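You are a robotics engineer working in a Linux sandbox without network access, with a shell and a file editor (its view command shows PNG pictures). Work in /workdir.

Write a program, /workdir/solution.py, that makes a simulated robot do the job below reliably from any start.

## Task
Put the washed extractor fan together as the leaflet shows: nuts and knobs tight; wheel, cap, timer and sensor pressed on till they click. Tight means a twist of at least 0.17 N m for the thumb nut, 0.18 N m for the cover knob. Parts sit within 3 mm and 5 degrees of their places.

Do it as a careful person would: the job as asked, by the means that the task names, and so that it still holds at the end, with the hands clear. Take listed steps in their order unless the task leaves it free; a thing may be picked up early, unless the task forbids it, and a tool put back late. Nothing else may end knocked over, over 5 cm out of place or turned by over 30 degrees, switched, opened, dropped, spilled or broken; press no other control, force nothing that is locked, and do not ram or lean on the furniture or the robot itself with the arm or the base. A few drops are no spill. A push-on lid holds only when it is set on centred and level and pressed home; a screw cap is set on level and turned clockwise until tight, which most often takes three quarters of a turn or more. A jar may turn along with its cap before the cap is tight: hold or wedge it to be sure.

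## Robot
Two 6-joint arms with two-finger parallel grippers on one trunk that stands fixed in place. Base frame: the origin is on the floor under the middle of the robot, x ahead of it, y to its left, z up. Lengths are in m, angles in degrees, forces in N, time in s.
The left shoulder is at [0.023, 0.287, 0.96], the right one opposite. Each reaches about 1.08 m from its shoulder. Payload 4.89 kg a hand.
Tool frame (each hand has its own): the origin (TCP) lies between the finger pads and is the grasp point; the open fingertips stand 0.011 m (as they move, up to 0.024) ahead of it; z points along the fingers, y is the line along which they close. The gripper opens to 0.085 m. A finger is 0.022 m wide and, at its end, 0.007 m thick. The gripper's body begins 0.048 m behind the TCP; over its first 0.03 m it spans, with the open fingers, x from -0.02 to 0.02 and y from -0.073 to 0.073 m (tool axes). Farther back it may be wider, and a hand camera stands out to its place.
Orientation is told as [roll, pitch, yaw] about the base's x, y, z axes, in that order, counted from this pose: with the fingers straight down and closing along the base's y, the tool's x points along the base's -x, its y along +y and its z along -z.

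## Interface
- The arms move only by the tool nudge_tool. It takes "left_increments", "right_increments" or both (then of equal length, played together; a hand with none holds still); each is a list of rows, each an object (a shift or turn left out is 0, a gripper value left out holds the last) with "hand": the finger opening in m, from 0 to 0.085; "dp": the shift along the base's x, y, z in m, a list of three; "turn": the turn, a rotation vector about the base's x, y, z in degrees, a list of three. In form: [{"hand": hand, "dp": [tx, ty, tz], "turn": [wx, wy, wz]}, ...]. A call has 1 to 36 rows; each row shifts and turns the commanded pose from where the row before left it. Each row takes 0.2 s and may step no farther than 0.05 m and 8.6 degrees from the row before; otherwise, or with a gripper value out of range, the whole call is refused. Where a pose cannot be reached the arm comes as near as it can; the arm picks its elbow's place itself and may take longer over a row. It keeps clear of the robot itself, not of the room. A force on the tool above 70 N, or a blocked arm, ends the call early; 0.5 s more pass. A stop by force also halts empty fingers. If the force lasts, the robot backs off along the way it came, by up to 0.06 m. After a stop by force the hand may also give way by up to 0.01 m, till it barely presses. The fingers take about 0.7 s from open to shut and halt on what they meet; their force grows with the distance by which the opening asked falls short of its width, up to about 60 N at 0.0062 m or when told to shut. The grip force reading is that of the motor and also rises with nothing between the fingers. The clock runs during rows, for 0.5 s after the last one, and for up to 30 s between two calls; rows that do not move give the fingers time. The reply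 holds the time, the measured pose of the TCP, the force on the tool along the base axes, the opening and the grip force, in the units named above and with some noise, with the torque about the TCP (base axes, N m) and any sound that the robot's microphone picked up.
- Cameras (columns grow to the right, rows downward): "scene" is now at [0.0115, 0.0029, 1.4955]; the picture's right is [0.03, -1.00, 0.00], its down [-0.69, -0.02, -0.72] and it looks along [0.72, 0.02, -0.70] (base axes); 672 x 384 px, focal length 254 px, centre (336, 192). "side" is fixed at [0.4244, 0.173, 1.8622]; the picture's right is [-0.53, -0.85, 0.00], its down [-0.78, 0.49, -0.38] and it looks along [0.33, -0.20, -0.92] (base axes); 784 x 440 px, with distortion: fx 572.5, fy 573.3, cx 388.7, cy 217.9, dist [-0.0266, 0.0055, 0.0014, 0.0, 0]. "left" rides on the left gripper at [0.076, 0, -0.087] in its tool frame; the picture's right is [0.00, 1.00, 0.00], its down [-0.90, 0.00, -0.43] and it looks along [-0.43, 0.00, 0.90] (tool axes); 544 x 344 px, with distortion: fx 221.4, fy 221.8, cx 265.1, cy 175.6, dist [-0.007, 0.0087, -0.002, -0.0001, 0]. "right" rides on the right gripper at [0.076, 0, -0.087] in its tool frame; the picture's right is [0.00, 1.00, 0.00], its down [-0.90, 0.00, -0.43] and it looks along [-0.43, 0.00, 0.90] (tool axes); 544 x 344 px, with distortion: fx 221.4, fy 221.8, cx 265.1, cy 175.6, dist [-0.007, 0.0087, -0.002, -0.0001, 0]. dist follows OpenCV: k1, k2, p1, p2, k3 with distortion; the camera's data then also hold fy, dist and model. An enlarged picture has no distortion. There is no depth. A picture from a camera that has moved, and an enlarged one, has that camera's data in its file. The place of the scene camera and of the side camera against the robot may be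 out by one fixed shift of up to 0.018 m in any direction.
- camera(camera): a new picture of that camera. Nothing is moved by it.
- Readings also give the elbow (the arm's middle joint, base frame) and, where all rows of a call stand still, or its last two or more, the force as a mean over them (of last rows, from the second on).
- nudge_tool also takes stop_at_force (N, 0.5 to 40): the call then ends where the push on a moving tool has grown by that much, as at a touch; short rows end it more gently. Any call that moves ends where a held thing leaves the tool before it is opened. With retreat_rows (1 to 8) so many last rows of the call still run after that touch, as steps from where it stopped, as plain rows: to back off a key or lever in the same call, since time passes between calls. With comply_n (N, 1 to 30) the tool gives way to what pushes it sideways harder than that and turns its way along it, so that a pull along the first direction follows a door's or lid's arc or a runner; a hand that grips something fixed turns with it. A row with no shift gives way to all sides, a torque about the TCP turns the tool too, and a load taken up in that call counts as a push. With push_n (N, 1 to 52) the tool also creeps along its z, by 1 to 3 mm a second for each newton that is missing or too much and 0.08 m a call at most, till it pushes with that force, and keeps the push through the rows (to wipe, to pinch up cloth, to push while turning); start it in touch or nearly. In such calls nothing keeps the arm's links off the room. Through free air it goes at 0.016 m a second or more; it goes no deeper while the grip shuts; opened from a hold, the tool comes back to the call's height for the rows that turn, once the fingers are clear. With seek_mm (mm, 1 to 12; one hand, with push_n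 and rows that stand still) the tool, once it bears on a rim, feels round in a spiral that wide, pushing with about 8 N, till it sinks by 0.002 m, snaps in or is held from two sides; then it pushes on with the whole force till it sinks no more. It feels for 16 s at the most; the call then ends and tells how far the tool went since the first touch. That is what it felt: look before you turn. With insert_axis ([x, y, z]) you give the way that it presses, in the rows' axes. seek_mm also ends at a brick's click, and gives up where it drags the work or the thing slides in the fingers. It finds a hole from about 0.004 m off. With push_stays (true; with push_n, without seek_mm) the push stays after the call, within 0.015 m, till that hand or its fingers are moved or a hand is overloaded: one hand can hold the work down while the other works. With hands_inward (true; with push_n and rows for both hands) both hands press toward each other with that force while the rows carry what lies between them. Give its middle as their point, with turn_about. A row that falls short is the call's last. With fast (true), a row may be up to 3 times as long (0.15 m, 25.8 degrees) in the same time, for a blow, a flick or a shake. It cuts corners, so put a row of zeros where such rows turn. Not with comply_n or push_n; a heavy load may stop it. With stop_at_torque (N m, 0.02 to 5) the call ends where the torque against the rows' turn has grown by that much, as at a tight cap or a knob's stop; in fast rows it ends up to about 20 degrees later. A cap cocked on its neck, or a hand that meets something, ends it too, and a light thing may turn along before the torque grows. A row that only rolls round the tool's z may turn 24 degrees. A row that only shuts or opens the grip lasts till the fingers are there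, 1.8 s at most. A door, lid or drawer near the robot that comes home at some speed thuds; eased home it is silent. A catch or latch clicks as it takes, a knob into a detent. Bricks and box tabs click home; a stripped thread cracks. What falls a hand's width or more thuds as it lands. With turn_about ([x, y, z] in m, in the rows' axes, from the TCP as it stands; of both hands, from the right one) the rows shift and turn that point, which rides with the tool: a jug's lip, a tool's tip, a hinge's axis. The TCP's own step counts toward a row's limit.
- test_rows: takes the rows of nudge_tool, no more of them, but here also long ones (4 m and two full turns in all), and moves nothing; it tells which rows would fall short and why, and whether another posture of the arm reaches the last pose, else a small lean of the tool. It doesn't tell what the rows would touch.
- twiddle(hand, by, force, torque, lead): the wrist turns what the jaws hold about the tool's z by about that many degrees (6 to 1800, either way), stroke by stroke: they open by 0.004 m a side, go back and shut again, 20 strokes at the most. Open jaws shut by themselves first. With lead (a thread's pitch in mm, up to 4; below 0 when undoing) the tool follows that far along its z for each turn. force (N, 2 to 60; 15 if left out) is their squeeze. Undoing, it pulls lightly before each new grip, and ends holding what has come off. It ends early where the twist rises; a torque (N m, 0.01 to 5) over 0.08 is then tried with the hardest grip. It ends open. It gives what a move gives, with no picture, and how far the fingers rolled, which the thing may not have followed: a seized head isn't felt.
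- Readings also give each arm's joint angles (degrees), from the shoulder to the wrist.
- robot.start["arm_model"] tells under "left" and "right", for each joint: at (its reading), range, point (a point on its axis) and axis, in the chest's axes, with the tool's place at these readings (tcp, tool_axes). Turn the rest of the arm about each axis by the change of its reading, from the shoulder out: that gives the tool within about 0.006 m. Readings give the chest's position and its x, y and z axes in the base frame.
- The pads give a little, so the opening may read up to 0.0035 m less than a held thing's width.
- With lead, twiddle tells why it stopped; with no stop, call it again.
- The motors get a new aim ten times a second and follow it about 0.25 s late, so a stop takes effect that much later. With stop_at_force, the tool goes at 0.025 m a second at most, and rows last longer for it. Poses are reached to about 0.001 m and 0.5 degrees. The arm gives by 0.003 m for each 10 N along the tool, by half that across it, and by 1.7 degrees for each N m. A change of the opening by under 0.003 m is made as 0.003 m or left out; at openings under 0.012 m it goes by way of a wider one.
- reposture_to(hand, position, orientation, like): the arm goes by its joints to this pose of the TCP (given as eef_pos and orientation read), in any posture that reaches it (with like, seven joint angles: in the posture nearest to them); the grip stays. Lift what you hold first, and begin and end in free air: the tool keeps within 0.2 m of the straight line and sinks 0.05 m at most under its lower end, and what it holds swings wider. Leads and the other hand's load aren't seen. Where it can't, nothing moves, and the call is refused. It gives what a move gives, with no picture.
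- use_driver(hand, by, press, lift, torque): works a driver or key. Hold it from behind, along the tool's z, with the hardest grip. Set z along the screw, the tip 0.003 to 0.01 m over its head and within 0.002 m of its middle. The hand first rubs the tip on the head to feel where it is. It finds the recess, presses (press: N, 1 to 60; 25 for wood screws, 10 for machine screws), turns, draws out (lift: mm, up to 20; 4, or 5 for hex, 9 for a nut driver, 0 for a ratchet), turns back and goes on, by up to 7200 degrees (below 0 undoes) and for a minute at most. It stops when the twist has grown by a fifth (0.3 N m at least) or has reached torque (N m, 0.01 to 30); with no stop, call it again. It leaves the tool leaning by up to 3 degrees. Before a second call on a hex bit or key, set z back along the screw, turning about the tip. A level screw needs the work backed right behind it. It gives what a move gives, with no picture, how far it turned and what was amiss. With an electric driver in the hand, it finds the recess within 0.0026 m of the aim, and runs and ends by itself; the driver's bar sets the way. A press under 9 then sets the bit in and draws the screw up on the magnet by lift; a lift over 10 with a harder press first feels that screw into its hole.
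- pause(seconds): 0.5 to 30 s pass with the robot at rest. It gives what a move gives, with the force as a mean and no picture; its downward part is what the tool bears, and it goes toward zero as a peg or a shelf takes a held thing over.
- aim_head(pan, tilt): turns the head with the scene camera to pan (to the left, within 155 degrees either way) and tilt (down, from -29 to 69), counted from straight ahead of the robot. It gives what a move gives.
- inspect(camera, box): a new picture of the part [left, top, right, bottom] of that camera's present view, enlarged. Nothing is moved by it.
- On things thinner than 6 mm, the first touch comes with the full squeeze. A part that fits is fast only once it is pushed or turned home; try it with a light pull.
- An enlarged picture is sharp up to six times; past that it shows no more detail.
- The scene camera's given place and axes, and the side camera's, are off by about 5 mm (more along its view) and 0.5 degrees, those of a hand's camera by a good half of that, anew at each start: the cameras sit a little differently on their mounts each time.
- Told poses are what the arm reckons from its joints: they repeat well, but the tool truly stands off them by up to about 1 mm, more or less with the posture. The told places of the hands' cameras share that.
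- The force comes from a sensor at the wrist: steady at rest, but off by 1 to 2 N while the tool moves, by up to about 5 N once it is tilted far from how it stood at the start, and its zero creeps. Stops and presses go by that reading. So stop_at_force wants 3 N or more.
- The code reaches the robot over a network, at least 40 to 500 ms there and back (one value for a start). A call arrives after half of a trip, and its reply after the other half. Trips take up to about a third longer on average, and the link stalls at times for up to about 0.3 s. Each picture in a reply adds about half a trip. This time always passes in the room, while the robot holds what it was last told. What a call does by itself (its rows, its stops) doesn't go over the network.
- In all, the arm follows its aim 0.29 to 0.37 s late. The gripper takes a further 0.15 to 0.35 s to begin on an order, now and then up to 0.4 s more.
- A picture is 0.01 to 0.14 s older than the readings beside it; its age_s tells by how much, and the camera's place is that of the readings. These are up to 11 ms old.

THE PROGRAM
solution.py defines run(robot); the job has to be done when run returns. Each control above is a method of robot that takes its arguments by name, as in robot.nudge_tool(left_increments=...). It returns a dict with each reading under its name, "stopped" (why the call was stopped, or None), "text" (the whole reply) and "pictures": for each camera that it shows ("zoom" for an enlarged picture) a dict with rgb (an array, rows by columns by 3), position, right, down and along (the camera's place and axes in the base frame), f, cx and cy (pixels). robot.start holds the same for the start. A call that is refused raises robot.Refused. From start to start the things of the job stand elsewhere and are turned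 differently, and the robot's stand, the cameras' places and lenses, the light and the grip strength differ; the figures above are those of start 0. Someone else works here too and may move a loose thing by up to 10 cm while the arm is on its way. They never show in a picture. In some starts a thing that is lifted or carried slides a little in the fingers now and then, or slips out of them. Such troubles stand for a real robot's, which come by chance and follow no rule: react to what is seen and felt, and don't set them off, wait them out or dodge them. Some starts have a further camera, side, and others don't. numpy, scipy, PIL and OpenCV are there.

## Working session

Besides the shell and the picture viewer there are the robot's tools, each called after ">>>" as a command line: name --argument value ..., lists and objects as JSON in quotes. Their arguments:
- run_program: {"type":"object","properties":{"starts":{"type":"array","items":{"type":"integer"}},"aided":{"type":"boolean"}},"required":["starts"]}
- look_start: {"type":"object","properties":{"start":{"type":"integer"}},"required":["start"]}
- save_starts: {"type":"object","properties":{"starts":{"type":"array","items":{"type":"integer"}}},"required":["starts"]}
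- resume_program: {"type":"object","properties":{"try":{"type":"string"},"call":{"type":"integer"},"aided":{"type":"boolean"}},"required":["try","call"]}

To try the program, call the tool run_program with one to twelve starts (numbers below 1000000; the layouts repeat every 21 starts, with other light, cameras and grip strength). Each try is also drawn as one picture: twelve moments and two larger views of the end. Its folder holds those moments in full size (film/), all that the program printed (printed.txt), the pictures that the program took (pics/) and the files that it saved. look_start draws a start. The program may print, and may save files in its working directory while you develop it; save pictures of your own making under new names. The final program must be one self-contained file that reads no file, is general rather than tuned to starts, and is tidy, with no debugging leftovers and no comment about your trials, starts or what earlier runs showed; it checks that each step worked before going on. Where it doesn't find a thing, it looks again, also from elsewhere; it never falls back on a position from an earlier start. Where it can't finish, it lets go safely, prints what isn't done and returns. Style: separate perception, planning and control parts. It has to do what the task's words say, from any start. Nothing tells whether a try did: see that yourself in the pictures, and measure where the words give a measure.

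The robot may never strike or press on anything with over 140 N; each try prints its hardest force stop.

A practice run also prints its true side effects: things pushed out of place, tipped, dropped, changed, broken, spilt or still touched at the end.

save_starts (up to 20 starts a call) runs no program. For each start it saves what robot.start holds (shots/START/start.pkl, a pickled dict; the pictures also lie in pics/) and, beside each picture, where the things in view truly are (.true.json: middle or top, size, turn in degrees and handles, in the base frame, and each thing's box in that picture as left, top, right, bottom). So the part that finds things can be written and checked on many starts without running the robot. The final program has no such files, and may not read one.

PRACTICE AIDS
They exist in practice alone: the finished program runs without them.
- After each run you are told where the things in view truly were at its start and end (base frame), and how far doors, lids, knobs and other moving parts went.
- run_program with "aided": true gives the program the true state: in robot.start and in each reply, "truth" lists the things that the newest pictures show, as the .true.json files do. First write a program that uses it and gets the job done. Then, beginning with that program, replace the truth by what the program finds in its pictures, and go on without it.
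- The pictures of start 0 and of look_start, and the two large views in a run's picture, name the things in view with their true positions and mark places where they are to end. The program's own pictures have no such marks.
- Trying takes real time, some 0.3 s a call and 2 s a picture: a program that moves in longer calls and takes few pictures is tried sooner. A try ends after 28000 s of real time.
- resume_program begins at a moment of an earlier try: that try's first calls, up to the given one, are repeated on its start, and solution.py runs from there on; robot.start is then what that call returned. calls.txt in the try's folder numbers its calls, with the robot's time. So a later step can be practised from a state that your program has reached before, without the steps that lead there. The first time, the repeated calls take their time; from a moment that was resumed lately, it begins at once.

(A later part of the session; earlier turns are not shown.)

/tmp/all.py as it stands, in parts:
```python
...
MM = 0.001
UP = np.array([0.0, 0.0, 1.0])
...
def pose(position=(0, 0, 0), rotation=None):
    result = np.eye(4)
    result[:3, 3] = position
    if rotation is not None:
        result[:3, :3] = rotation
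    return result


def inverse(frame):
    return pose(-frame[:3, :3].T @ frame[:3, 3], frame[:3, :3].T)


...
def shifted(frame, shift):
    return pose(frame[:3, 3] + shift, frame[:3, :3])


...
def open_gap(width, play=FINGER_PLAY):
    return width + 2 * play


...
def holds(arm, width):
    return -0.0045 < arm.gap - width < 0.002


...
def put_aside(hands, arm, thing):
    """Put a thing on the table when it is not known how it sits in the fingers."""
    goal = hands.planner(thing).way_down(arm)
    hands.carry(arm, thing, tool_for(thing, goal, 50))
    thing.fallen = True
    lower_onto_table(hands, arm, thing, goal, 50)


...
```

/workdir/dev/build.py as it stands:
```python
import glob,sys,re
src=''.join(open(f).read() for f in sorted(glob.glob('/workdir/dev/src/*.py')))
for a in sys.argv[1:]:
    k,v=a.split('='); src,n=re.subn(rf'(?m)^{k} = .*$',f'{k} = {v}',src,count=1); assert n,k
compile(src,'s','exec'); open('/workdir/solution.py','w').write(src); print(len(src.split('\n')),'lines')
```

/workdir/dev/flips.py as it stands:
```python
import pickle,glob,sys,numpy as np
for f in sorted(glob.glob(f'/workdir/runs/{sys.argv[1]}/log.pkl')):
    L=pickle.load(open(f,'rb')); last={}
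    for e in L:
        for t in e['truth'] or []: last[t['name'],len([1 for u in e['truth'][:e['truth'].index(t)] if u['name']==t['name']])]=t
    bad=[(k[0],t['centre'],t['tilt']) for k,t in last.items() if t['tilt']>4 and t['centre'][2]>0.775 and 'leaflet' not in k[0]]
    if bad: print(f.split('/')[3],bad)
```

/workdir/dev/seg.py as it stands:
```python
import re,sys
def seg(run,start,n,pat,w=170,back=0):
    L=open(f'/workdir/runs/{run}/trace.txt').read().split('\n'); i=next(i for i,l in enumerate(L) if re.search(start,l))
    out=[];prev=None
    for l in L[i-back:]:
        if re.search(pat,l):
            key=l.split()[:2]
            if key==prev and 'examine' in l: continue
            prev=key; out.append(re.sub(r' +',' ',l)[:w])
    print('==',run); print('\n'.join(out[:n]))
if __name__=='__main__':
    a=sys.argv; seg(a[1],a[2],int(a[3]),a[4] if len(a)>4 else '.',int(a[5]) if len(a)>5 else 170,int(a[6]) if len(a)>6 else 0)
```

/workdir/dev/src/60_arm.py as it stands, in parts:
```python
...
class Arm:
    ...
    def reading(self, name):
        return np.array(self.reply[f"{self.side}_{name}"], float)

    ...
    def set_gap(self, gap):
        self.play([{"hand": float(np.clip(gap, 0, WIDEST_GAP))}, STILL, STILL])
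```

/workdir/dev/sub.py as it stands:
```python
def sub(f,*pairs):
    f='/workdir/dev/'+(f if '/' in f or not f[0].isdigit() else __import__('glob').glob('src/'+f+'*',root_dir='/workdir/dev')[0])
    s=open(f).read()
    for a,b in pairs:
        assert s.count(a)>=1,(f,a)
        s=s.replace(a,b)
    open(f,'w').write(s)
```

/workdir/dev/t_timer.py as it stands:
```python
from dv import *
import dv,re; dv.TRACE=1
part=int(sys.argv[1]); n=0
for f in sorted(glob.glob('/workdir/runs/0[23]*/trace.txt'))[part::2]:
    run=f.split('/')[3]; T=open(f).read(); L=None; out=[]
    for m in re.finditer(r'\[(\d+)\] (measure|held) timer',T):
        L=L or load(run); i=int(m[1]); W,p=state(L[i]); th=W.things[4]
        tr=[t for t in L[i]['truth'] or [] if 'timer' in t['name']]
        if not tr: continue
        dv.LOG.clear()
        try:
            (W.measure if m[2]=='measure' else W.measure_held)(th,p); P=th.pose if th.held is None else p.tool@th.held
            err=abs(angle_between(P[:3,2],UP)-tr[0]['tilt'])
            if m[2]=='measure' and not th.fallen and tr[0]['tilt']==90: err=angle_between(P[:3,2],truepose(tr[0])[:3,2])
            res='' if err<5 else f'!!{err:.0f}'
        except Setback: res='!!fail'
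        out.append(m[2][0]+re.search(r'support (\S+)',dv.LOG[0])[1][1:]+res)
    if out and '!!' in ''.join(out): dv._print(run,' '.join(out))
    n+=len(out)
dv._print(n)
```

```bash
cd /workdir/dev; python - <<'EOF'
from sub import sub
sub('60',('if self.loaded and "left','if self.load and "left'),('''        self.loaded = self.heard_click = False
''','''        self.load, self.heard_click = None, False
'''),('''    """Moves one arm and keeps its latest readings."""''','''    """Moves one arm and keeps its latest readings; load is the thing that it holds."""'''))
sub('70',('''    thing.held = pose(closed_on[:3, 3] * (1, 0, 1)) @ inverse(grasp) @ thing.pose
''','''    arm.load, thing.held = thing, pose(closed_on[:3, 3] * (1, 0, 1)) @ inverse(grasp) @ thing.pose
'''),('''    arm.set_gap(open_gap(arm.gap + MM))
    thing.pose, thing.held = where, None
''','''    thing.pose, thing.held, arm.load = where, None, None
    arm.set_gap(open_gap(arm.gap + MM))
'''))
sub('80',('''    arm = hands.working
    thing = next((thing for thing in hands.world.things if thing.held is not None), None)
    if thing is not None and arm.gap > 0.002:
        put_aside(hands, arm, thing)
    elif thing is not None:
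        thing.pose, thing.held = arm.tool @ thing.held, None
        thing.pose = shifted(thing.pose, UP * (hands.world.floor - thing.floor))
        thing.lost = thing.fallen = True
    elif arm is not None and arm.reading("gripper_force") > 5 and arm.gap > 0.003:
        arm.set_gap(open_gap(arm.gap))
''','''    arm = hands.working
    if arm is None:
        return
    thing = arm.load
    if thing and arm.gap > 0.002:
        put_aside(hands, arm, thing)
    elif thing:
        thing.pose, thing.held, arm.load = arm.tool @ thing.held, None, None
        thing.pose = shifted(thing.pose, UP * (hands.world.floor - thing.floor))
        thing.lost = thing.fallen = True
    elif arm.reading("gripper_force") > 5 and arm.gap > 0.003:
        arm.set_gap(open_gap(arm.gap))
'''))
EOF
sed -i "s/(W.measure if m\[2\]=='measure' else W.measure_held)(th,p)/(W.measure(th,p,'dist' in L[i-1]['pic']) if m[2]=='measure' else W.measure_held(th,p))/" t_timer.py
(OMP_NUM_THREADS=1 python -u t_timer.py 0 > /tmp/x0 2>&1 &  OMP_NUM_THREADS=1 python -u t_timer.py 1 > /tmp/x1 2>&1; wait); cat /tmp/x0 /tmp/x1 | cut -c1-120;  python seg.py 031_start25 'plan thumb nut' 80 'plan|Trying|screw|twist|DONE|seated|inserted' 150 | head -40
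```

```text
021_start0 m.93 m.82 h.82 m.96 m.94 h.84 h.84 h.83 m.88 m.87 h.88 h.85 h.86 m.90 m.88 h.82 h.84 h.85 m.89 m.00!!fail m.8
031_start25 m.95 m.89 h.00!!fail m.00!!fail m.00!!fail h.00!!fail
288
027_start1 m.91 m.05!!fail m.93 m.84 h.97 m.94 m.83 h.78 m.92 m.87 h.84
028_start3 m.95 m.72 m.87 m.77 m.87 h.00!!fail m.92 m.78 h.95 m.94 m.83 h.74 m.91 m.91 h.90
030_start2 m.92 m.12!!fail m.94 m.84 h.86 m.90 m.83 h.82
300
== 031_start25
[28] plan thumb nut right cost 1.73 gap 34.00 grasp [ -0.04 -10. 0. -0.22] to [0.8571 0.0659 0.7965] [ 5.03 -8.64 0. 30.2 ] True
[30] plan thumb nut right cost 1.73 gap 34.00 grasp [-1.08 -9.94 0. -6.18] to [0.8571 0.0659 0.7965] [ 5.03 -8.64 0. 30.2 ] True
[32] inserted to 6.40 off [0.08 0.03]
 [33] seated thumb nut [ 0.2 -0.06 3.26 -0.01 0.07 0.15] height 6.26 support 0.91 share 0.54
[33] screw thumb nut height 6.26 yaw 30.35 to -50.12
 [34] seated thumb nut [ 0.14 -0.08 0.48 -0.03 0.13 1.72] height 0.48 support 0.90 share 0.54
[34] screw thumb nut height 0.48 yaw 32.07 to -50.12
[34] twist 0.44
 [35] seated thumb nut [ 0.13 -0.01 0.65 0.03 -0.02 -3.57] height 0.65 support 0.93 share 0.54
[35] DONE thumb nut 0.65 401.80
[35] plan thumb nut right cost 0.50 gap 34.00 grasp [0. 0. 0. 0.01] to [0.7731 0.0656 0.7965] [ 0. 0. 0. 30.2] True
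[37] plan thumb nut right cost 0.50 gap 34.00 grasp [ 0. 0. 0. -14.68] to [0.7731 0.0656 0.7965] [ 0. 0. 0. 30.2] True
Trying again: the thumb nut is not where it was
[41] plan thumb nut right cost 0.63 gap 34.00 grasp [ 0. 0. 0. -0.09] to [0.7731 0.0656 0.7965] [ 0. 0. 0. 30.2] True
[43] plan thumb nut right cost 0.62 gap 34.00 grasp [ 0. 0. 0. -10.54] to [0.7731 0.0656 0.7965] [ 0. 0. 0. 30.2] True
[45] inserted to 6.28 off [-0.29 0.42]
 [46] seated thumb nut [ 0.11 0.55 1.79 -0.71 -0.13 -0.9 ] height 4.79 support 0.85 share 0.55
[46] screw thumb nut height 4.79 yaw 29.30 to -49.68
 [47] seated thumb nut [ 0.03 0.45 -0.86 -0.41 -0.21 0.12] height -0.86 support 0.81 share 0.51
[47] screw thumb nut height -0.86 yaw 29.42 to -49.68
[47] twist 0.28
 [48] seated thumb nut [-0.03 0.41 -0.86 -0.26 -0.26 0.48] height -0.86 support 0.82 share 0.53
[48] screw thumb nut height -0.86 yaw 49.91 to -49.68
[48] twist 0.39
 [49] seated thumb nut [-0.03 0.41 -0.5 -0.36 -0.31 -1.94] height -0.50 support 0.93 share 0.53
[49] DONE thumb nut -0.50 688.20
[50] plan wheel right cost 1.13 gap 32.00 grasp [0. 0. 0. 0.] to [0.8154 0.0654 0.813 ] [ 0. 0. 0. 30.16] True
[52] plan wheel right cost 1.13 gap 32.00 grasp [0. 0. 0. 0.01] to [0.8154 0.0654 0.813 ] [ 0. 0. 0. 30.16] True
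[54] inserted to 1.24 off [-0.04 -0.37]
 [55] seated wheel [-0.05 -0.06 -0.53 0.02 0.31 -0. ] height -0.53 support 0.80 share 0.68
[55] DONE wheel -0.53 755.80
[55] plan cap left cost 0.50 gap 28.00 grasp [ 0. 0. 0. -30.] to [0.8154 0.0654 0.845 ] [ 0. 0. 0. -14.84] True
[57] plan cap left cost 0.01 gap 28.00 grasp [ 0. 0. 0. -60.] to [0.8154 0.0654 0.845 ] [ 0. 0. 0. -14.84] True
[59] inserted to 1.28 off [ 0.07 -0.3 ]
 [60] seated cap [-0.01 0.02 1. -0.43 -0.3 -0. ] height 1.00 support 0.92 share 0.80
[60] DONE cap 1.00 800.30
[60] plan sensor right cost 10.05 gap 44.00 grasp [ 12.66 -27.2 0. 24.96] to [ 0.92 -0.133 0.749] [ -0. -30. 0. -0.] False
[62] plan sensor right cost 10.03 gap 44.00 grasp [ 11.87 -27.55 0. 23.31] to [ 0.92 -0.133 0.749] [ -0. -30. 0. -0.] False
[64] plan sensor right cost 7.93 gap 28.00 grasp [ 45. -0. 0. -90.] to [ 0.72 -0.15 0.74] [ 11.65 -43.47 0. 15. ] False
```

```bash
cd /workdir/dev; (OMP_NUM_THREADS=1 python -u t_exam.py 0/2 > /tmp/x0 2>&1 &  OMP_NUM_THREADS=1 python -u t_exam.py 1/2 > /tmp/x1 2>&1; wait); cat /tmp/x0 /tmp/x1 | cut -c1-200
```

```text
Still running in the background as job /tmp/bash_jobs.1000/9a4f7dc52086 (pid 9205).
```

```bash
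cd /workdir/dev; cat /tmp/x0 /tmp/x1 | cut -c1-200; python build.py ATTEMPTS=6; df -h /workdir /tmp | cat; du -sh /workdir/runs
```

```text
56 wrong 028_start3 timer ([0.861, -0.261, 0.758], 90) r [ 0.8617 -0.2596 0.7584] down [-0.0033 0.0079 1. ] low 1.29 support 0.64 share 0.86 evidence 168.15
146 phantom 030_start1 knob None b [0.803 0.1597 0.7552] down [0.9149 0.3265 0.2376] low -0.82 support 0.65 share 0.24 evidence 59.29
220 wrong 030_start2 cover ([0.965, 0.329, 0.798], 167) r [0.9683 0.3265 0.7996] down [ 0.0045 -0.2381 0.9712] low -0.46 support 0.78 share 0.32 evidence 275.27
256 phantom 030_start9 thumb nut None t [1.0091 0.0145 0.7466] down [-0.0329 -0.0108 0.9994] low -0.32 support 0.85 share 0.77 evidence 245.49
{'ok': 130, 'wrong': 2, 'none': 12, 'phantom': 2} 1137
15 phantom 021_start3 motor None r [ 0.8938 -0.1604 0.7848] down [-0.0018 0.0008 -1. ] low 0.74 support 0.77 share 0.66 evidence 581.99
199 missed 030_start11 cover ([0.758, 0.086, 0.839], 18) r [0.7561 0.1473 0.846 ] down [-0.9932 0.0453 -0.1074] low -15.19 support 0.40 share 0.28 evidence 0.09
235 missed 030_start5 cover ([0.796, 0.036, 0.835], 21) r [0.7497 0.1073 0.8737] down [-0.7022 -0.7118 -0.0161] low -4.22 support 0.57 share 0.13 evidence 51.70
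253 missed 030_start8 knob ([0.677, 0.201, 0.75], 0) b [0.6731 0.2018 0.7664] down [ 0.0212 -0.2537 -0.9671] low 14.47 support 0.47 share 0.57 evidence 39.13
{'ok': 135, 'phantom': 1, 'none': 6, 'missed': 3} 1152
2363 lines
Filesystem      Size  Used Avail Use% Mounted on
/dev/vda        252G   12G   70G  14% /
/dev/vda        252G   12G   70G  14% /
9.4G	/workdir/runs
```

>>> run_program --starts '[3,15,25,24,0,1,2,5,7,8,9,11]' --aided true

```text
start 3: the program ran to its end; ended at 867 s after 262 calls; force stops 0; side effects: none; picture: runs/032_start3/film.png
truly, at the start (base frame, m): fan motor middle [0.939, -0.2, 0.784], turned 68.0 degrees; filter cassette middle [0.745, -0.253, 0.765], turned -126.0 degrees; fan cover middle [0.779, 0.287, 0.798], turned 134.0 degrees; thumb nut middle [0.93, -0.395, 0.746], turned -75.0 degrees; thumb nut middle [0.629, -0.279, 0.746], turned -5.0 degrees; blower wheel middle [0.931, -0.052, 0.756], turned 155.0 degrees; shaft cap middle [0.652, -0.497, 0.746], turned 90.0 degrees; timer module middle [0.74, -0.326, 0.753], turned 161.0 degrees; humidity sensor middle [0.658, -0.084, 0.749], turned 0.0 degrees; cover knob middle [0.624, -0.035, 0.75], turned 137.0 degrees; cover knob middle [0.603, 0.306, 0.75], turned -24.0 degrees
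truly, at the end (base frame, m): fan motor middle [0.766, -0.034, 0.808], turned 89.0 degrees; filter cassette middle [0.745, -0.253, 0.765], turned -126.0 degrees; fan cover middle [0.779, 0.287, 0.798], turned 134.0 degrees; thumb nut middle [0.841, -0.319, 0.752], turned 165.0 degrees; thumb nut middle [0.807, -0.034, 0.803], turned -19.0 degrees; blower wheel middle [0.931, -0.052, 0.756], turned 155.0 degrees; shaft cap middle [0.652, -0.497, 0.746], turned 90.0 degrees; timer module middle [0.74, -0.326, 0.753], turned 161.0 degrees; humidity sensor middle [0.658, -0.084, 0.749], turned 0.0 degrees; cover knob middle [0.624, -0.035, 0.75], turned 137.0 degrees; cover knob middle [0.603, 0.306, 0.75], turned -24.0 degrees
Trying again: the thumb nut is not where it was
Trying again: something slipped from the right hand
Trying again: something slipped from the right hand
Trying again: the thumb nut does not hold still
Trying again: the thumb nut does not hold still
Trying again: the thumb nut does not hold still
Trying again: the thumb nut does not hold still
Giving up: the thumb nut does not hold still. Not fitted: thumb nut, wheel, cap, sensor, timer, filter, cover, knob, knob.
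real 907 cpu 142

start 15: the program ran to its end; ended at 1753 s after 619 calls; force stops 0; side effects: none; picture: runs/032_start15/film.png
truly, at the start (base frame, m): fan motor middle [0.737, -0.53, 0.784], turned -92.0 degrees; filter cassette middle [0.787, -0.458, 0.765], turned -42.0 degrees; fan cover middle [0.867, 0.264, 0.798], turned 107.0 degrees; thumb nut middle [0.721, -0.227, 0.746], turned -54.0 degrees; thumb nut middle [0.748, -0.113, 0.746], turned 69.0 degrees; blower wheel middle [0.939, -0.435, 0.756], turned 7.0 degrees; shaft cap middle [0.858, -0.495, 0.746], turned 123.0 degrees; timer module middle [0.836, -0.3, 0.753], turned 2.0 degrees; humidity sensor middle [0.893, -0.254, 0.749], turned 92.0 degrees; cover knob middle [0.763, 0.098, 0.75], turned 119.0 degrees; cover knob middle [0.718, 0.23, 0.75], turned -36.0 degrees
truly, at the end (base frame, m): fan motor middle [0.865, -0.084, 0.808], turned -90.0 degrees; filter cassette middle [0.827, -0.152, 0.789], turned 90.0 degrees; fan cover middle [0.865, -0.098, 0.822], turned 90.0 degrees; thumb nut middle [0.823, -0.084, 0.803], turned -66.0 degrees; thumb nut middle [0.907, -0.084, 0.803], turned 41.0 degrees; blower wheel middle [0.865, -0.084, 0.829], turned 37.0 degrees; shaft cap middle [0.865, -0.084, 0.851], turned -102.0 degrees; timer module middle [0.915, -0.16, 0.781], turned -90.0 degrees; humidity sensor middle [0.917, -0.022, 0.781], turned 67.0 degrees; cover knob middle [0.865, -0.008, 0.873], turned 99.0 degrees; cover knob middle [0.865, -0.192, 0.873], turned -95.0 degrees
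Trying again: the motor does not go into its seat
Trying again: something slipped from the right hand
real 1857 cpu 177

start 25: the program ran to its end; ended at 941 s after 299 calls; force stops 0; side effects: none; picture: runs/032_start25/film.png
truly, at the start (base frame, m): fan motor middle [0.735, -0.402, 0.784], turned 133.0 degrees; filter cassette middle [0.827, -0.109, 0.765], turned -42.0 degrees; fan cover middle [0.909, 0.293, 0.798], turned 167.0 degrees; thumb nut middle [0.894, -0.33, 0.746], turned -148.0 degrees; thumb nut middle [0.718, -0.287, 0.746], turned 129.0 degrees; blower wheel middle [0.924, -0.215, 0.756], turned 143.0 degrees; shaft cap middle [0.739, -0.103, 0.746], turned 120.0 degrees; timer module middle [0.676, 0.063, 0.753], turned 50.0 degrees; humidity sensor middle [1.012, -0.064, 0.749], turned -67.0 degrees; cover knob middle [0.695, 0.297, 0.75], turned 101.0 degrees; cover knob middle [0.689, 0.236, 0.75], turned -39.0 degrees
truly, at the end (base frame, m): fan motor middle [0.815, 0.066, 0.808], turned 90.0 degrees; filter cassette middle [0.827, -0.109, 0.765], turned -42.0 degrees; fan cover middle [0.909, 0.293, 0.798], turned 167.0 degrees; thumb nut middle [0.773, 0.066, 0.803], turned -146.0 degrees; thumb nut middle [0.857, 0.066, 0.803], turned 149.0 degrees; blower wheel middle [0.815, 0.066, 0.829], turned 174.0 degrees; shaft cap middle [0.815, 0.066, 0.851], turned 136.0 degrees; timer module middle [0.676, 0.063, 0.753], turned 50.0 degrees; humidity sensor middle [1.045, 0.016, 0.749], turned 15.0 degrees; cover knob middle [0.695, 0.297, 0.75], turned 101.0 degrees; cover knob middle [0.689, 0.236, 0.75], turned -39.0 degrees
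Trying again: the sensor is not where it was
Trying again: there is no way to get at the sensor
Trying again: there is no way to get at the sensor
Trying again: there is no way to get at the sensor
Trying again: there is no way to get at the sensor
Giving up: there is no way to get at the sensor. Not fitted: sensor, timer, filter, cover, knob, knob.
real 992 cpu 71

start 24: the program ran to its end; ended at 1270 s after 483 calls; force stops 0; side effects: none; picture: runs/032_start24/film.png
truly, at the start (base frame, m): fan motor middle [0.939, -0.2, 0.784], turned 68.0 degrees; filter cassette middle [0.745, -0.253, 0.765], turned -126.0 degrees; fan cover middle [0.779, 0.287, 0.798], turned 134.0 degrees; thumb nut middle [0.93, -0.395, 0.746], turned -75.0 degrees; thumb nut middle [0.629, -0.279, 0.746], turned -5.0 degrees; blower wheel middle [0.931, -0.052, 0.756], turned 155.0 degrees; shaft cap middle [0.652, -0.497, 0.746], turned 90.0 degrees; timer module middle [0.74, -0.326, 0.753], turned 161.0 degrees; humidity sensor middle [0.658, -0.084, 0.749], turned 0.0 degrees; cover knob middle [0.624, -0.035, 0.75], turned 137.0 degrees; cover knob middle [0.603, 0.306, 0.75], turned -24.0 degrees
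truly, at the end (base frame, m): fan motor middle [0.765, -0.035, 0.808], turned 90.0 degrees; filter cassette middle [0.727, -0.102, 0.789], turned -90.0 degrees; fan cover middle [0.765, -0.05, 0.822], turned 90.0 degrees; thumb nut middle [0.723, -0.034, 0.803], turned -100.0 degrees; thumb nut middle [0.807, -0.034, 0.803], turned -19.0 degrees; blower wheel middle [0.765, -0.035, 0.829], turned 139.0 degrees; shaft cap middle [0.765, -0.035, 0.851], turned 119.0 degrees; timer module middle [0.815, -0.11, 0.781], turned -90.0 degrees; humidity sensor middle [0.817, 0.028, 0.781], turned 175.0 degrees; cover knob middle [0.765, 0.042, 0.873], turned 139.0 degrees; cover knob middle [0.765, -0.142, 0.873], turned -81.0 degrees
real 1301 cpu 73

start 0: the program ran to its end; ended at 1399 s after 472 calls; force stops 0; side effects: none; picture: runs/032_start0/film.png
truly, at the start (base frame, m): fan motor middle [0.851, -0.19, 0.784], turned -162.0 degrees; filter cassette middle [0.786, -0.395, 0.765], turned -123.0 degrees; fan cover middle [0.875, 0.325, 0.798], turned 43.0 degrees; thumb nut middle [0.777, -0.188, 0.746], turned 57.0 degrees; thumb nut middle [0.909, -0.283, 0.746], turned -103.0 degrees; blower wheel middle [0.651, -0.225, 0.756], turned 5.0 degrees; shaft cap middle [0.809, -0.313, 0.746], turned -147.0 degrees; timer module middle [0.662, -0.13, 0.753], turned 66.0 degrees; humidity sensor middle [0.669, -0.359, 0.749], turned 5.0 degrees; cover knob middle [0.688, 0.341, 0.75], turned -52.0 degrees; cover knob middle [0.703, 0.245, 0.75], turned 160.0 degrees
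truly, at the end (base frame, m): fan motor middle [0.815, 0.015, 0.808], turned -90.0 degrees; filter cassette middle [0.777, -0.052, 0.789], turned -90.0 degrees; fan cover middle [0.815, 0.0, 0.822], turned -90.0 degrees; thumb nut middle [0.857, 0.016, 0.803], turned 45.0 degrees; thumb nut middle [0.773, 0.016, 0.803], turned -132.0 degrees; blower wheel middle [0.815, 0.015, 0.829], turned 35.0 degrees; shaft cap middle [0.815, 0.015, 0.851], turned -71.0 degrees; timer module middle [0.865, -0.06, 0.781], turned 90.0 degrees; humidity sensor middle [0.867, 0.078, 0.781], turned -120.0 degrees; cover knob middle [0.815, -0.092, 0.873], turned -92.0 degrees; cover knob middle [0.815, 0.092, 0.873], turned 137.0 degrees
Trying again: something slipped from the right hand
real 1400 cpu 81

start 1: the program ran to its end; ended at 1514 s after 508 calls; force stops 0; side effects: none; picture: runs/032_start1/film.png
truly, at the start (base frame, m): fan motor middle [0.948, 0.047, 0.784], turned -117.0 degrees; filter cassette middle [0.683, -0.37, 0.765], turned 132.0 degrees; fan cover middle [0.847, 0.339, 0.798], turned -25.0 degrees; thumb nut middle [0.668, 0.207, 0.746], turned 142.0 degrees; thumb nut middle [0.87, -0.114, 0.746], turned -167.0 degrees; blower wheel middle [0.81, -0.319, 0.756], turned -163.0 degrees; shaft cap middle [0.858, -0.16, 0.746], turned -10.0 degrees; timer module middle [0.727, -0.133, 0.753], turned 127.0 degrees; humidity sensor middle [0.668, 0.092, 0.749], turned -133.0 degrees; cover knob middle [0.637, 0.295, 0.75], turned 157.0 degrees; cover knob middle [0.673, 0.399, 0.75], turned -2.0 degrees
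truly, at the end (base frame, m): fan motor middle [0.814, 0.066, 0.808], turned -90.0 degrees; filter cassette middle [0.777, -0.002, 0.789], turned -90.0 degrees; fan cover middle [0.814, 0.051, 0.822], turned -90.0 degrees; thumb nut middle [0.773, 0.066, 0.803], turned 93.0 degrees; thumb nut middle [0.857, 0.066, 0.803], turned -146.0 degrees; blower wheel middle [0.814, 0.066, 0.829], turned -132.0 degrees; shaft cap middle [0.814, 0.066, 0.851], turned 6.0 degrees; timer module middle [0.865, -0.01, 0.782], turned 90.0 degrees; humidity sensor middle [0.867, 0.128, 0.781], turned 179.0 degrees; cover knob middle [0.815, 0.142, 0.873], turned 138.0 degrees; cover knob middle [0.815, -0.042, 0.873], turned -79.0 degrees
Trying again: something slipped from the right hand
real 1470 cpu 84

start 2: the program ran to its end; ended at 1492 s after 464 calls; force stops 0; side effects: none; picture: runs/032_start2/film.png
truly, at the start (base frame, m): fan motor middle [0.769, -0.154, 0.784], turned -31.0 degrees; filter cassette middle [0.679, -0.157, 0.765], turned -148.0 degrees; fan cover middle [0.843, 0.292, 0.798], turned -171.0 degrees; thumb nut middle [0.623, -0.209, 0.746], turned 51.0 degrees; thumb nut middle [0.855, -0.15, 0.746], turned 41.0 degrees; blower wheel middle [0.899, -0.285, 0.756], turned -18.0 degrees; shaft cap middle [0.658, -0.1, 0.746], turned -152.0 degrees; timer module middle [0.634, 0.031, 0.753], turned 165.0 degrees; humidity sensor middle [0.642, -0.38, 0.749], turned -166.0 degrees; cover knob middle [0.635, 0.218, 0.75], turned -166.0 degrees; cover knob middle [0.642, 0.315, 0.75], turned -82.0 degrees
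truly, at the end (base frame, m): fan motor middle [0.765, 0.067, 0.808], turned -90.0 degrees; filter cassette middle [0.728, -0.002, 0.789], turned -90.0 degrees; fan cover middle [0.765, 0.051, 0.822], turned 90.0 degrees; thumb nut middle [0.723, 0.066, 0.803], turned 50.0 degrees; thumb nut middle [0.807, 0.066, 0.803], turned 60.0 degrees; blower wheel middle [0.765, 0.067, 0.829], turned 13.0 degrees; shaft cap middle [0.765, 0.067, 0.851], turned -107.0 degrees; timer module middle [0.815, -0.01, 0.781], turned -90.0 degrees; humidity sensor middle [0.817, 0.128, 0.781], turned 31.0 degrees; cover knob middle [0.765, 0.142, 0.873], turned 173.0 degrees; cover knob middle [0.765, -0.042, 0.873], turned -132.0 degrees
real 1435 cpu 82

start 5: the program ran to its end; ended at 1600 s after 521 calls; force stops 0; side effects: none; picture: runs/032_start5/film.png
truly, at the start (base frame, m): fan motor middle [0.895, -0.27, 0.784], turned 20.0 degrees; filter cassette middle [0.812, -0.408, 0.765], turned 11.0 degrees; fan cover middle [0.844, 0.222, 0.798], turned -4.0 degrees; thumb nut middle [0.701, -0.011, 0.746], turned -59.0 degrees; thumb nut middle [0.674, -0.331, 0.746], turned 120.0 degrees; blower wheel middle [0.848, -0.516, 0.756], turned -167.0 degrees; shaft cap middle [0.873, -0.362, 0.746], turned 26.0 degrees; timer module middle [0.811, -0.214, 0.753], turned 143.0 degrees; humidity sensor middle [0.966, -0.094, 0.749], turned -153.0 degrees; cover knob middle [0.682, 0.106, 0.75], turned -33.0 degrees; cover knob middle [0.668, 0.227, 0.75], turned 96.0 degrees
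truly, at the end (base frame, m): fan motor middle [0.815, -0.033, 0.808], turned 90.0 degrees; filter cassette middle [0.777, -0.102, 0.789], turned 90.0 degrees; fan cover middle [0.816, -0.05, 0.822], turned -90.0 degrees; thumb nut middle [0.857, -0.034, 0.803], turned -77.0 degrees; thumb nut middle [0.773, -0.034, 0.803], turned 114.0 degrees; blower wheel middle [0.815, -0.033, 0.829], turned -137.0 degrees; shaft cap middle [0.815, -0.033, 0.851], turned 43.0 degrees; timer module middle [0.865, -0.11, 0.781], turned -90.0 degrees; humidity sensor middle [0.867, 0.028, 0.781], turned -101.0 degrees; cover knob middle [0.815, 0.042, 0.873], turned -43.0 degrees; cover knob middle [0.815, -0.142, 0.873], turned 31.0 degrees
Trying again: the cap has shifted in the fingers
real 1539 cpu 99

start 7: the program ran to its end; ended at 1236 s after 425 calls; force stops 0; side effects: none; picture: runs/032_start7/film.png
truly, at the start (base frame, m): fan motor middle [0.733, -0.49, 0.784], turned 0.0 degrees; filter cassette middle [0.597, -0.376, 0.765], turned -21.0 degrees; fan cover middle [0.849, 0.216, 0.798], turned -177.0 degrees; thumb nut middle [0.642, -0.205, 0.746], turned -6.0 degrees; thumb nut middle [0.667, -0.262, 0.746], turned -96.0 degrees; blower wheel middle [0.726, -0.359, 0.756], turned -100.0 degrees; shaft cap middle [0.607, -0.146, 0.746], turned -14.0 degrees; timer module middle [0.816, -0.248, 0.753], turned -94.0 degrees; humidity sensor middle [0.883, -0.193, 0.749], turned 97.0 degrees; cover knob middle [0.643, 0.281, 0.75], turned -119.0 degrees; cover knob middle [0.754, 0.087, 0.75], turned 8.0 degrees
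truly, at the end (base frame, m): fan motor middle [0.766, -0.034, 0.808], turned 90.0 degrees; filter cassette middle [0.728, -0.102, 0.789], turned 89.0 degrees; fan cover middle [0.765, -0.049, 0.822], turned 90.0 degrees; thumb nut middle [0.807, -0.034, 0.803], turned -18.0 degrees; thumb nut middle [0.723, -0.034, 0.803], turned -127.0 degrees; blower wheel middle [0.766, -0.034, 0.829], turned -85.0 degrees; shaft cap middle [0.766, -0.034, 0.851], turned -119.0 degrees; timer module middle [0.815, -0.11, 0.781], turned -90.0 degrees; humidity sensor middle [0.817, 0.028, 0.781], turned -61.0 degrees; cover knob middle [0.765, -0.142, 0.873], turned 173.0 degrees; cover knob middle [0.765, 0.042, 0.873], turned 67.0 degrees
real 1256 cpu 69

start 8: the program ran to its end; ended at 1510 s after 525 calls; force stops 0; side effects: none; picture: runs/032_start8/film.png
truly, at the start (base frame, m): fan motor middle [0.906, -0.032, 0.784], turned -142.0 degrees; filter cassette middle [0.822, -0.227, 0.765], turned -62.0 degrees; fan cover middle [0.88, 0.334, 0.798], turned 89.0 degrees; thumb nut middle [0.781, -0.133, 0.746], turned -15.0 degrees; thumb nut middle [0.714, -0.281, 0.746], turned -14.0 degrees; blower wheel middle [0.593, -0.305, 0.756], turned -19.0 degrees; shaft cap middle [0.699, -0.342, 0.746], turned -162.0 degrees; timer module middle [0.718, -0.122, 0.753], turned 112.0 degrees; humidity sensor middle [0.606, 0.158, 0.749], turned -170.0 degrees; cover knob middle [0.678, 0.202, 0.75], turned -166.0 degrees; cover knob middle [0.695, 0.256, 0.75], turned 105.0 degrees
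truly, at the end (base frame, m): fan motor middle [0.765, 0.066, 0.808], turned -90.0 degrees; filter cassette middle [0.727, -0.001, 0.789], turned 90.0 degrees; fan cover middle [0.765, 0.05, 0.822], turned -90.0 degrees; thumb nut middle [0.807, 0.066, 0.803], turned -2.0 degrees; thumb nut middle [0.723, 0.066, 0.803], turned -7.0 degrees; blower wheel middle [0.765, 0.066, 0.829], turned 11.0 degrees; shaft cap middle [0.765, 0.066, 0.851], turned -124.0 degrees; timer module middle [0.815, -0.01, 0.781], turned -90.0 degrees; humidity sensor middle [0.817, 0.128, 0.781], turned 140.0 degrees; cover knob middle [0.765, 0.142, 0.873], turned -173.0 degrees; cover knob middle [0.765, -0.042, 0.873], turned 52.0 degrees
Trying again: something slipped from the right hand
Trying again: the cap is not where it was
real 1457 cpu 103

start 9: the program ran to its end; ended at 1536 s after 469 calls; force stops 0; side effects: none; picture: runs/032_start9/film.png
truly, at the start (base frame, m): fan motor middle [0.687, -0.226, 0.784], turned 172.0 degrees; filter cassette middle [0.689, -0.342, 0.765], turned 123.0 degrees; fan cover middle [0.877, 0.296, 0.798], turned -91.0 degrees; thumb nut middle [0.894, 0.091, 0.746], turned -43.0 degrees; thumb nut middle [0.719, -0.402, 0.746], turned -24.0 degrees; blower wheel middle [0.867, -0.239, 0.756], turned -17.0 degrees; shaft cap middle [0.609, -0.021, 0.746], turned 113.0 degrees; timer module middle [0.742, -0.11, 0.753], turned 95.0 degrees; humidity sensor middle [0.617, -0.069, 0.749], turned 179.0 degrees; cover knob middle [0.708, 0.207, 0.75], turned 76.0 degrees; cover knob middle [0.734, 0.366, 0.75], turned 121.0 degrees
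truly, at the end (base frame, m): fan motor middle [0.765, 0.066, 0.808], turned -89.0 degrees; filter cassette middle [0.727, -0.002, 0.789], turned -90.0 degrees; fan cover middle [0.765, 0.048, 0.822], turned 90.0 degrees; thumb nut middle [0.807, 0.066, 0.803], turned -48.0 degrees; thumb nut middle [0.723, 0.066, 0.803], turned -18.0 degrees; blower wheel middle [0.765, 0.066, 0.829], turned 15.0 degrees; shaft cap middle [0.765, 0.066, 0.851], turned 159.0 degrees; timer module middle [0.815, -0.01, 0.781], turned -89.0 degrees; humidity sensor middle [0.817, 0.128, 0.781], turned 71.0 degrees; cover knob middle [0.765, 0.142, 0.873], turned 135.0 degrees; cover knob middle [0.765, -0.042, 0.873], turned 46.0 degrees
real 1452 cpu 83

start 11: the program ran to its end; ended at 1410 s after 461 calls; force stops 0; side effects: none; picture: runs/032_start11/film.png
truly, at the start (base frame, m): fan motor middle [0.882, -0.151, 0.784], turned -79.0 degrees; filter cassette middle [0.89, -0.431, 0.765], turned 20.0 degrees; fan cover middle [0.876, 0.214, 0.798], turned -29.0 degrees; thumb nut middle [0.648, -0.367, 0.746], turned 131.0 degrees; thumb nut middle [0.661, 0.037, 0.746], turned 96.0 degrees; blower wheel middle [0.773, -0.296, 0.756], turned 32.0 degrees; shaft cap middle [0.639, -0.182, 0.746], turned -162.0 degrees; timer module middle [0.906, -0.069, 0.753], turned -116.0 degrees; humidity sensor middle [0.698, -0.169, 0.749], turned -115.0 degrees; cover knob middle [0.701, 0.356, 0.75], turned -177.0 degrees; cover knob middle [0.679, 0.266, 0.75], turned 145.0 degrees
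truly, at the end (base frame, m): fan motor middle [0.765, 0.016, 0.808], turned -90.0 degrees; filter cassette middle [0.727, -0.052, 0.789], turned 90.0 degrees; fan cover middle [0.765, 0.001, 0.822], turned -90.0 degrees; thumb nut middle [0.723, 0.016, 0.803], turned 139.0 degrees; thumb nut middle [0.807, 0.016, 0.803], turned 73.0 degrees; blower wheel middle [0.765, 0.016, 0.829], turned 47.0 degrees; shaft cap middle [0.765, 0.016, 0.851], turned -161.0 degrees; timer module middle [0.815, -0.06, 0.781], turned -90.0 degrees; humidity sensor middle [0.817, 0.078, 0.781], turned 60.0 degrees; cover knob middle [0.765, -0.092, 0.873], turned 114.0 degrees; cover knob middle [0.765, 0.092, 0.873], turned 108.0 degrees
real 1375 cpu 86
```

```bash
cd /workdir/dev; python flips.py '032*'; python seg.py 032_start3 'something slipped' 34 'plan|exam|Trying|held|measure|left the|drag' 190 3;  python seg.py 032_start25 'plan sensor' 14 'plan|exam|Trying|held|measure|left the|drag|found' 190; python seg.py 032_start15 'plan motor' 24 'plan|exam|Trying|held|inserted|sought|align|DONE' 170
```

```text
== 032_start3
 [37] measure thumb nut support 0.92 share 0.53 moved [0.32 0.01] turn 0.51
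 [37] right 235.10 32 [ 0.8833 -0.1707 0.8223] [-0.4 -0.2 13.4] F [ 0.3 -0.8 0.3] T 0.04 gap 0.00 stopped in row 23: the held thing left the tool
Trying again: something slipped from the right hand
 [43] examine thumb nut [ 0.9085 -0.2334 0.7464] down [-0.0089 -0.0006 -1. ] low -0.16 support 0.88 share 0.55 evidence 186.18
[43] plan thumb nut right cost 0.52 gap 34.00 grasp [-0.1 -0.02 0. 12.77] to [ 0.8074 -0.0343 0.7965] [-0.13 0.48 0. 15.06] True
 [45] measure thumb nut support 0.94 share 0.53 moved [ 0.16 -0.12] turn -0.09
[45] plan thumb nut right cost 0.52 gap 34.00 grasp [-0.1 -0.02 0. 12.67] to [ 0.8074 -0.0343 0.7965] [-0.13 0.48 0. 15.06] True
 [46] measure thumb nut support 0.94 share 0.53 moved [-0.03 -0.26] turn 0.04
 [47] held thumb nut [-0.07 -0.22 -0. 0.01 -0.39 0.01] support 0.93 share 0.42 | free [ 0.09 -0.24 -0.57 0.01 2.66 0.01] 0.90
[50] plan thumb nut right cost 0.50 gap 34.00 grasp [0. 0. 0. 0.63] to [ 0.7234 -0.0344 0.7965] [ 0. 0. 0. 15.06] True
 [52] measure thumb nut support 0.93 share 0.53 moved [0.54 0.02] turn -0.80
[52] plan thumb nut right cost 0.50 gap 34.00 grasp [ 0. 0. 0. -0.06] to [ 0.7234 -0.0344 0.7965] [ 0. 0. 0. 15.06] True
 [53] measure thumb nut support 0.92 share 0.53 moved [ 0.05 -0.04] turn -0.08
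 [53] right 503.10 27 [ 0.7448 -0.3501 0.807 ] [-0.3 -0.4 4.4] F [ 0.1 -0.6 0.6] T 0.03 gap 0.00 stopped in row 9: the held thing left the tool
Trying again: something slipped from the right hand
 [59] examine thumb nut [ 0.8378 -0.3735 0.7469] down [-0.0055 -0.0109 0.9999] low 0.27 support 0.87 share 0.76 evidence 256.00
[59] plan thumb nut right cost 17.62 gap 34.00 grasp [ -7. -29.18 0. -12.44] to [ 0.8383 -0.3263 0.752 ] [ 58.41 -15.65 0. -105. ] False
 [61] measure thumb nut support 0.92 share 0.75 moved [-0.02 -0.01] turn 0.04
[61] plan thumb nut right cost 17.62 gap 34.00 grasp [ -6.98 -29.18 0. -12.4 ] to [ 0.8383 -0.3263 0.752 ] [ 58.41 -15.65 0. -105. ] False
 [62] measure thumb nut support 0.88 share 0.74 moved [ 0.24 -0.09] turn 0.27
 [63] held thumb nut [-0.09 -0.19 -0.02 -0.02 -0.22 0.06] support 0.87 share 0.58 | free [ 0.08 -0.21 -0.29 -0.02 -0.21 0.07] 0.86
 [69] examine thumb nut [ 0.841 -0.3192 0.7526] down [ 0.9696 0.2447 -0.0098] low 0.53 support 0.82 share 0.66 evidence 194.76
[69] plan thumb nut right cost 11.99 gap 34.00 grasp [-43.39 11.94 0. 75.8 ] to [ 0.84 -0.32 0.74] [ 0. -44.44 0. 0. ] False
 [71] measure thumb nut support 0.85 share 0.71 moved [ 0.07 -0.22] turn -0.26
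[71] plan thumb nut right cost 11.99 gap 34.00 grasp [-43.34 12.13 0. 75.54] to [ 0.84 -0.32 0.74] [ -0. -44.44 0. -0. ] False
 [72] measure thumb nut support 0.85 share 0.64 moved [0.26 0.67] turn -0.21
[72] plan thumb nut right cost 14.22 gap 23.00 grasp [ -2.08 -9.8 0. -15.19] to [ 0.8383 -0.3263 0.752 ] [ -0.22 -0.81 0. -15. ] False
 [73] measure thumb nut support 0.80 share 0.54 moved [-0.3 -0.69] turn -0.37
[73] plan thumb nut right cost 11.98 gap 34.00 grasp [-43.12 12.91 0. 74.52] to [ 0.84 -0.32 0.74] [ 0. -44.44 0. 0. ] False
 [74] measure thumb nut support 0.85 share 0.64 moved [0.33 0.47] turn 0.83
[74] plan thumb nut right cost 14.22 gap 23.00 grasp [ -2.08 -9.8 0. -15.19] to [ 0.8383 -0.3263 0.752 ] [ -0.22 -0.81 0. -15. ] False
 [75] measure thumb nut support 0.80 share 0.64 moved [-0.5 -0.7] turn -0.76
Trying again: the thumb nut does not hold still
[75] plan thumb nut right cost 11.98 gap 34.00 grasp [-43.03 13.2 0. 74.13] to [ 0.84 -0.32 0.74] [ -0. -44.44 0. -0. ] False
== 032_start25
[53] plan sensor right cost 10.09 gap 44.00 grasp [ 11.55 -27.69 0. 22.65] to [ 0.8756 -0.1736 0.749 ] [ 7.76 -28.98 0. 15. ] False
 [55] measure sensor support 0.94 share 0.57 moved [ 0.13 -0.15] turn 0.47
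[55] plan sensor right cost 10.07 gap 44.00 grasp [ 11.94 -27.52 0. 23.45] to [ 0.8756 -0.1736 0.749 ] [ 7.76 -28.98 0. 15. ] False
 [56] measure sensor support 0.38 share 0.59 moved [0.01 0.44] turn 91.71
Trying again: the sensor is not where it was
 [59] found sensor [1.044 0.0168 0.749 ] 0.49
 [62] examine sensor [1.0454 0.0168 0.7488] down [ 1. 0.002 -0.0021] low -0.26 support 0.90 share 0.61 evidence 446.71
Trying again: there is no way to get at the sensor
 [65] examine sensor [1.0454 0.0166 0.7488] down [ 1. 0.0034 -0.0036] low -0.23 support 0.90 share 0.60 evidence 444.33
Trying again: there is no way to get at the sensor
 [68] examine sensor [1.046 0.0167 0.7482] down [ 0.9997 0.0016 -0.0242] low -1.21 support 0.87 share 0.60 evidence 419.14
Trying again: there is no way to get at the sensor
 [71] examine sensor [1.0455 0.0168 0.7486] down [ 1. 0.0014 -0.0027] low -0.47 support 0.88 share 0.60 evidence 422.51
Trying again: there is no way to get at the sensor
== 032_start15
[23] plan motor right cost 0.51 gap 26.00 grasp [ 0. 0. 0. -2.27] to [ 0.8652 -0.0837 0.764 ] [0. 0. 0. 0.18] True
[25] plan motor right cost 0.51 gap 26.00 grasp [ 0. 0. 0. -1.9] to [ 0.8652 -0.0837 0.764 ] [0. 0. 0. 0.18] True
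 [27] held motor [ 0.5 -0.05 -0.01 -0.16 -0.49 0.09] support 0.55 share 0.42 | free [-0. 0.01 0.92 -0.19 0.33 -0.02] 0.58
 [27] align [ 0.2 -0.07] support 0.74 evidence 147.06 bias [0.0053 0.01 0.1 ]
[27] inserted to 17.01 off [-0.01 0.12]
[27] sought to 16.21 off [ 0.69 -0.97]
 [28] held motor [-0.48 0.12 -0.01 -0.02 0.04 -0.03] support 0.55 share 0.42 | free [-0.39 0.11 -0.2 -0.02 -0.08 -0.07] 0.55
 [28] align [-0.14 0.39] support 0.67 evidence 107.98 bias [-0.1963 0.0815 0.1 ]
[28] inserted to 16.32 off [-0.13 -0.64]
 [28] right 221.40 2 {'push_n': 10, 'seek_mm': 4, 'insert_axis': [0, 0, -1]} [ 0.8643 -0.0888 0.8317] [ 0. 2.9 -0.2] F [-0.3 0.9 1.7] T 0.03 gap 15.60 the right tool went
[28] sought to 8.58 off [-3.41 -4.91]
 [29] held motor [ 0.19 -0.2 -0. 0.02 0.66 0.29] support 0.30 share 0.42 | free [-0.39 -0.11 -1.1 0.02 8.29 0.16] 0.51
 [29] align [ 0.19 -0.01] support 0.65 evidence 99.73 bias [-0.0591 -0.3072 0.1 ]
[29] inserted to 16.83 off [ 0.74 -0.33]
 [29] right 238.20 2 {'push_n': 10, 'seek_mm': 4, 'insert_axis': [0, 0, -1]} [ 0.8615 -0.0797 0.8312] [-0.4 -8.7 0. ] F [-0.6 0.5 -0.6] T 0.01 gap 15.60 the right tool we
[29] sought to 9.36 off [-0.35 3.66]
Trying again: the motor does not go into its seat
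 [35] examine motor [ 0.7573 -0.3482 0.7842] down [ 0.002 -0.0016 -1. ] low 0.11 support 0.75 share 0.66 evidence 540.57
[35] plan motor right cost 0.51 gap 26.00 grasp [-0.08 -0.02 0. 10.45] to [ 0.8652 -0.0837 0.764 ] [ 0.03 -0.12 0. 15.18] True
[37] plan motor right cost 0.51 gap 26.00 grasp [-0.08 -0.02 0. 10.59] to [ 0.8652 -0.0837 0.764 ] [ 0.03 -0.12 0. 15.18] True
 [39] held motor [ 0.02 -0.02 -0.09 -0.1 -0.15 0.2 ] support 0.73 share 0.43 | free [ 0.11 -0.04 -0.26 -0.1 -0.2 0.19] 0.73
 [39] align [-0.31 0.06] support 0.66 evidence 109.32 bias [-0.2451 -0.3017 0.1 ]
[39] inserted to 0.15 off [ 0.06 -0.35]
 [40] align [-0.15 -0.43] support 0.70 evidence 159.17 bias [ 0.0674 -0.364 0.1 ]
```

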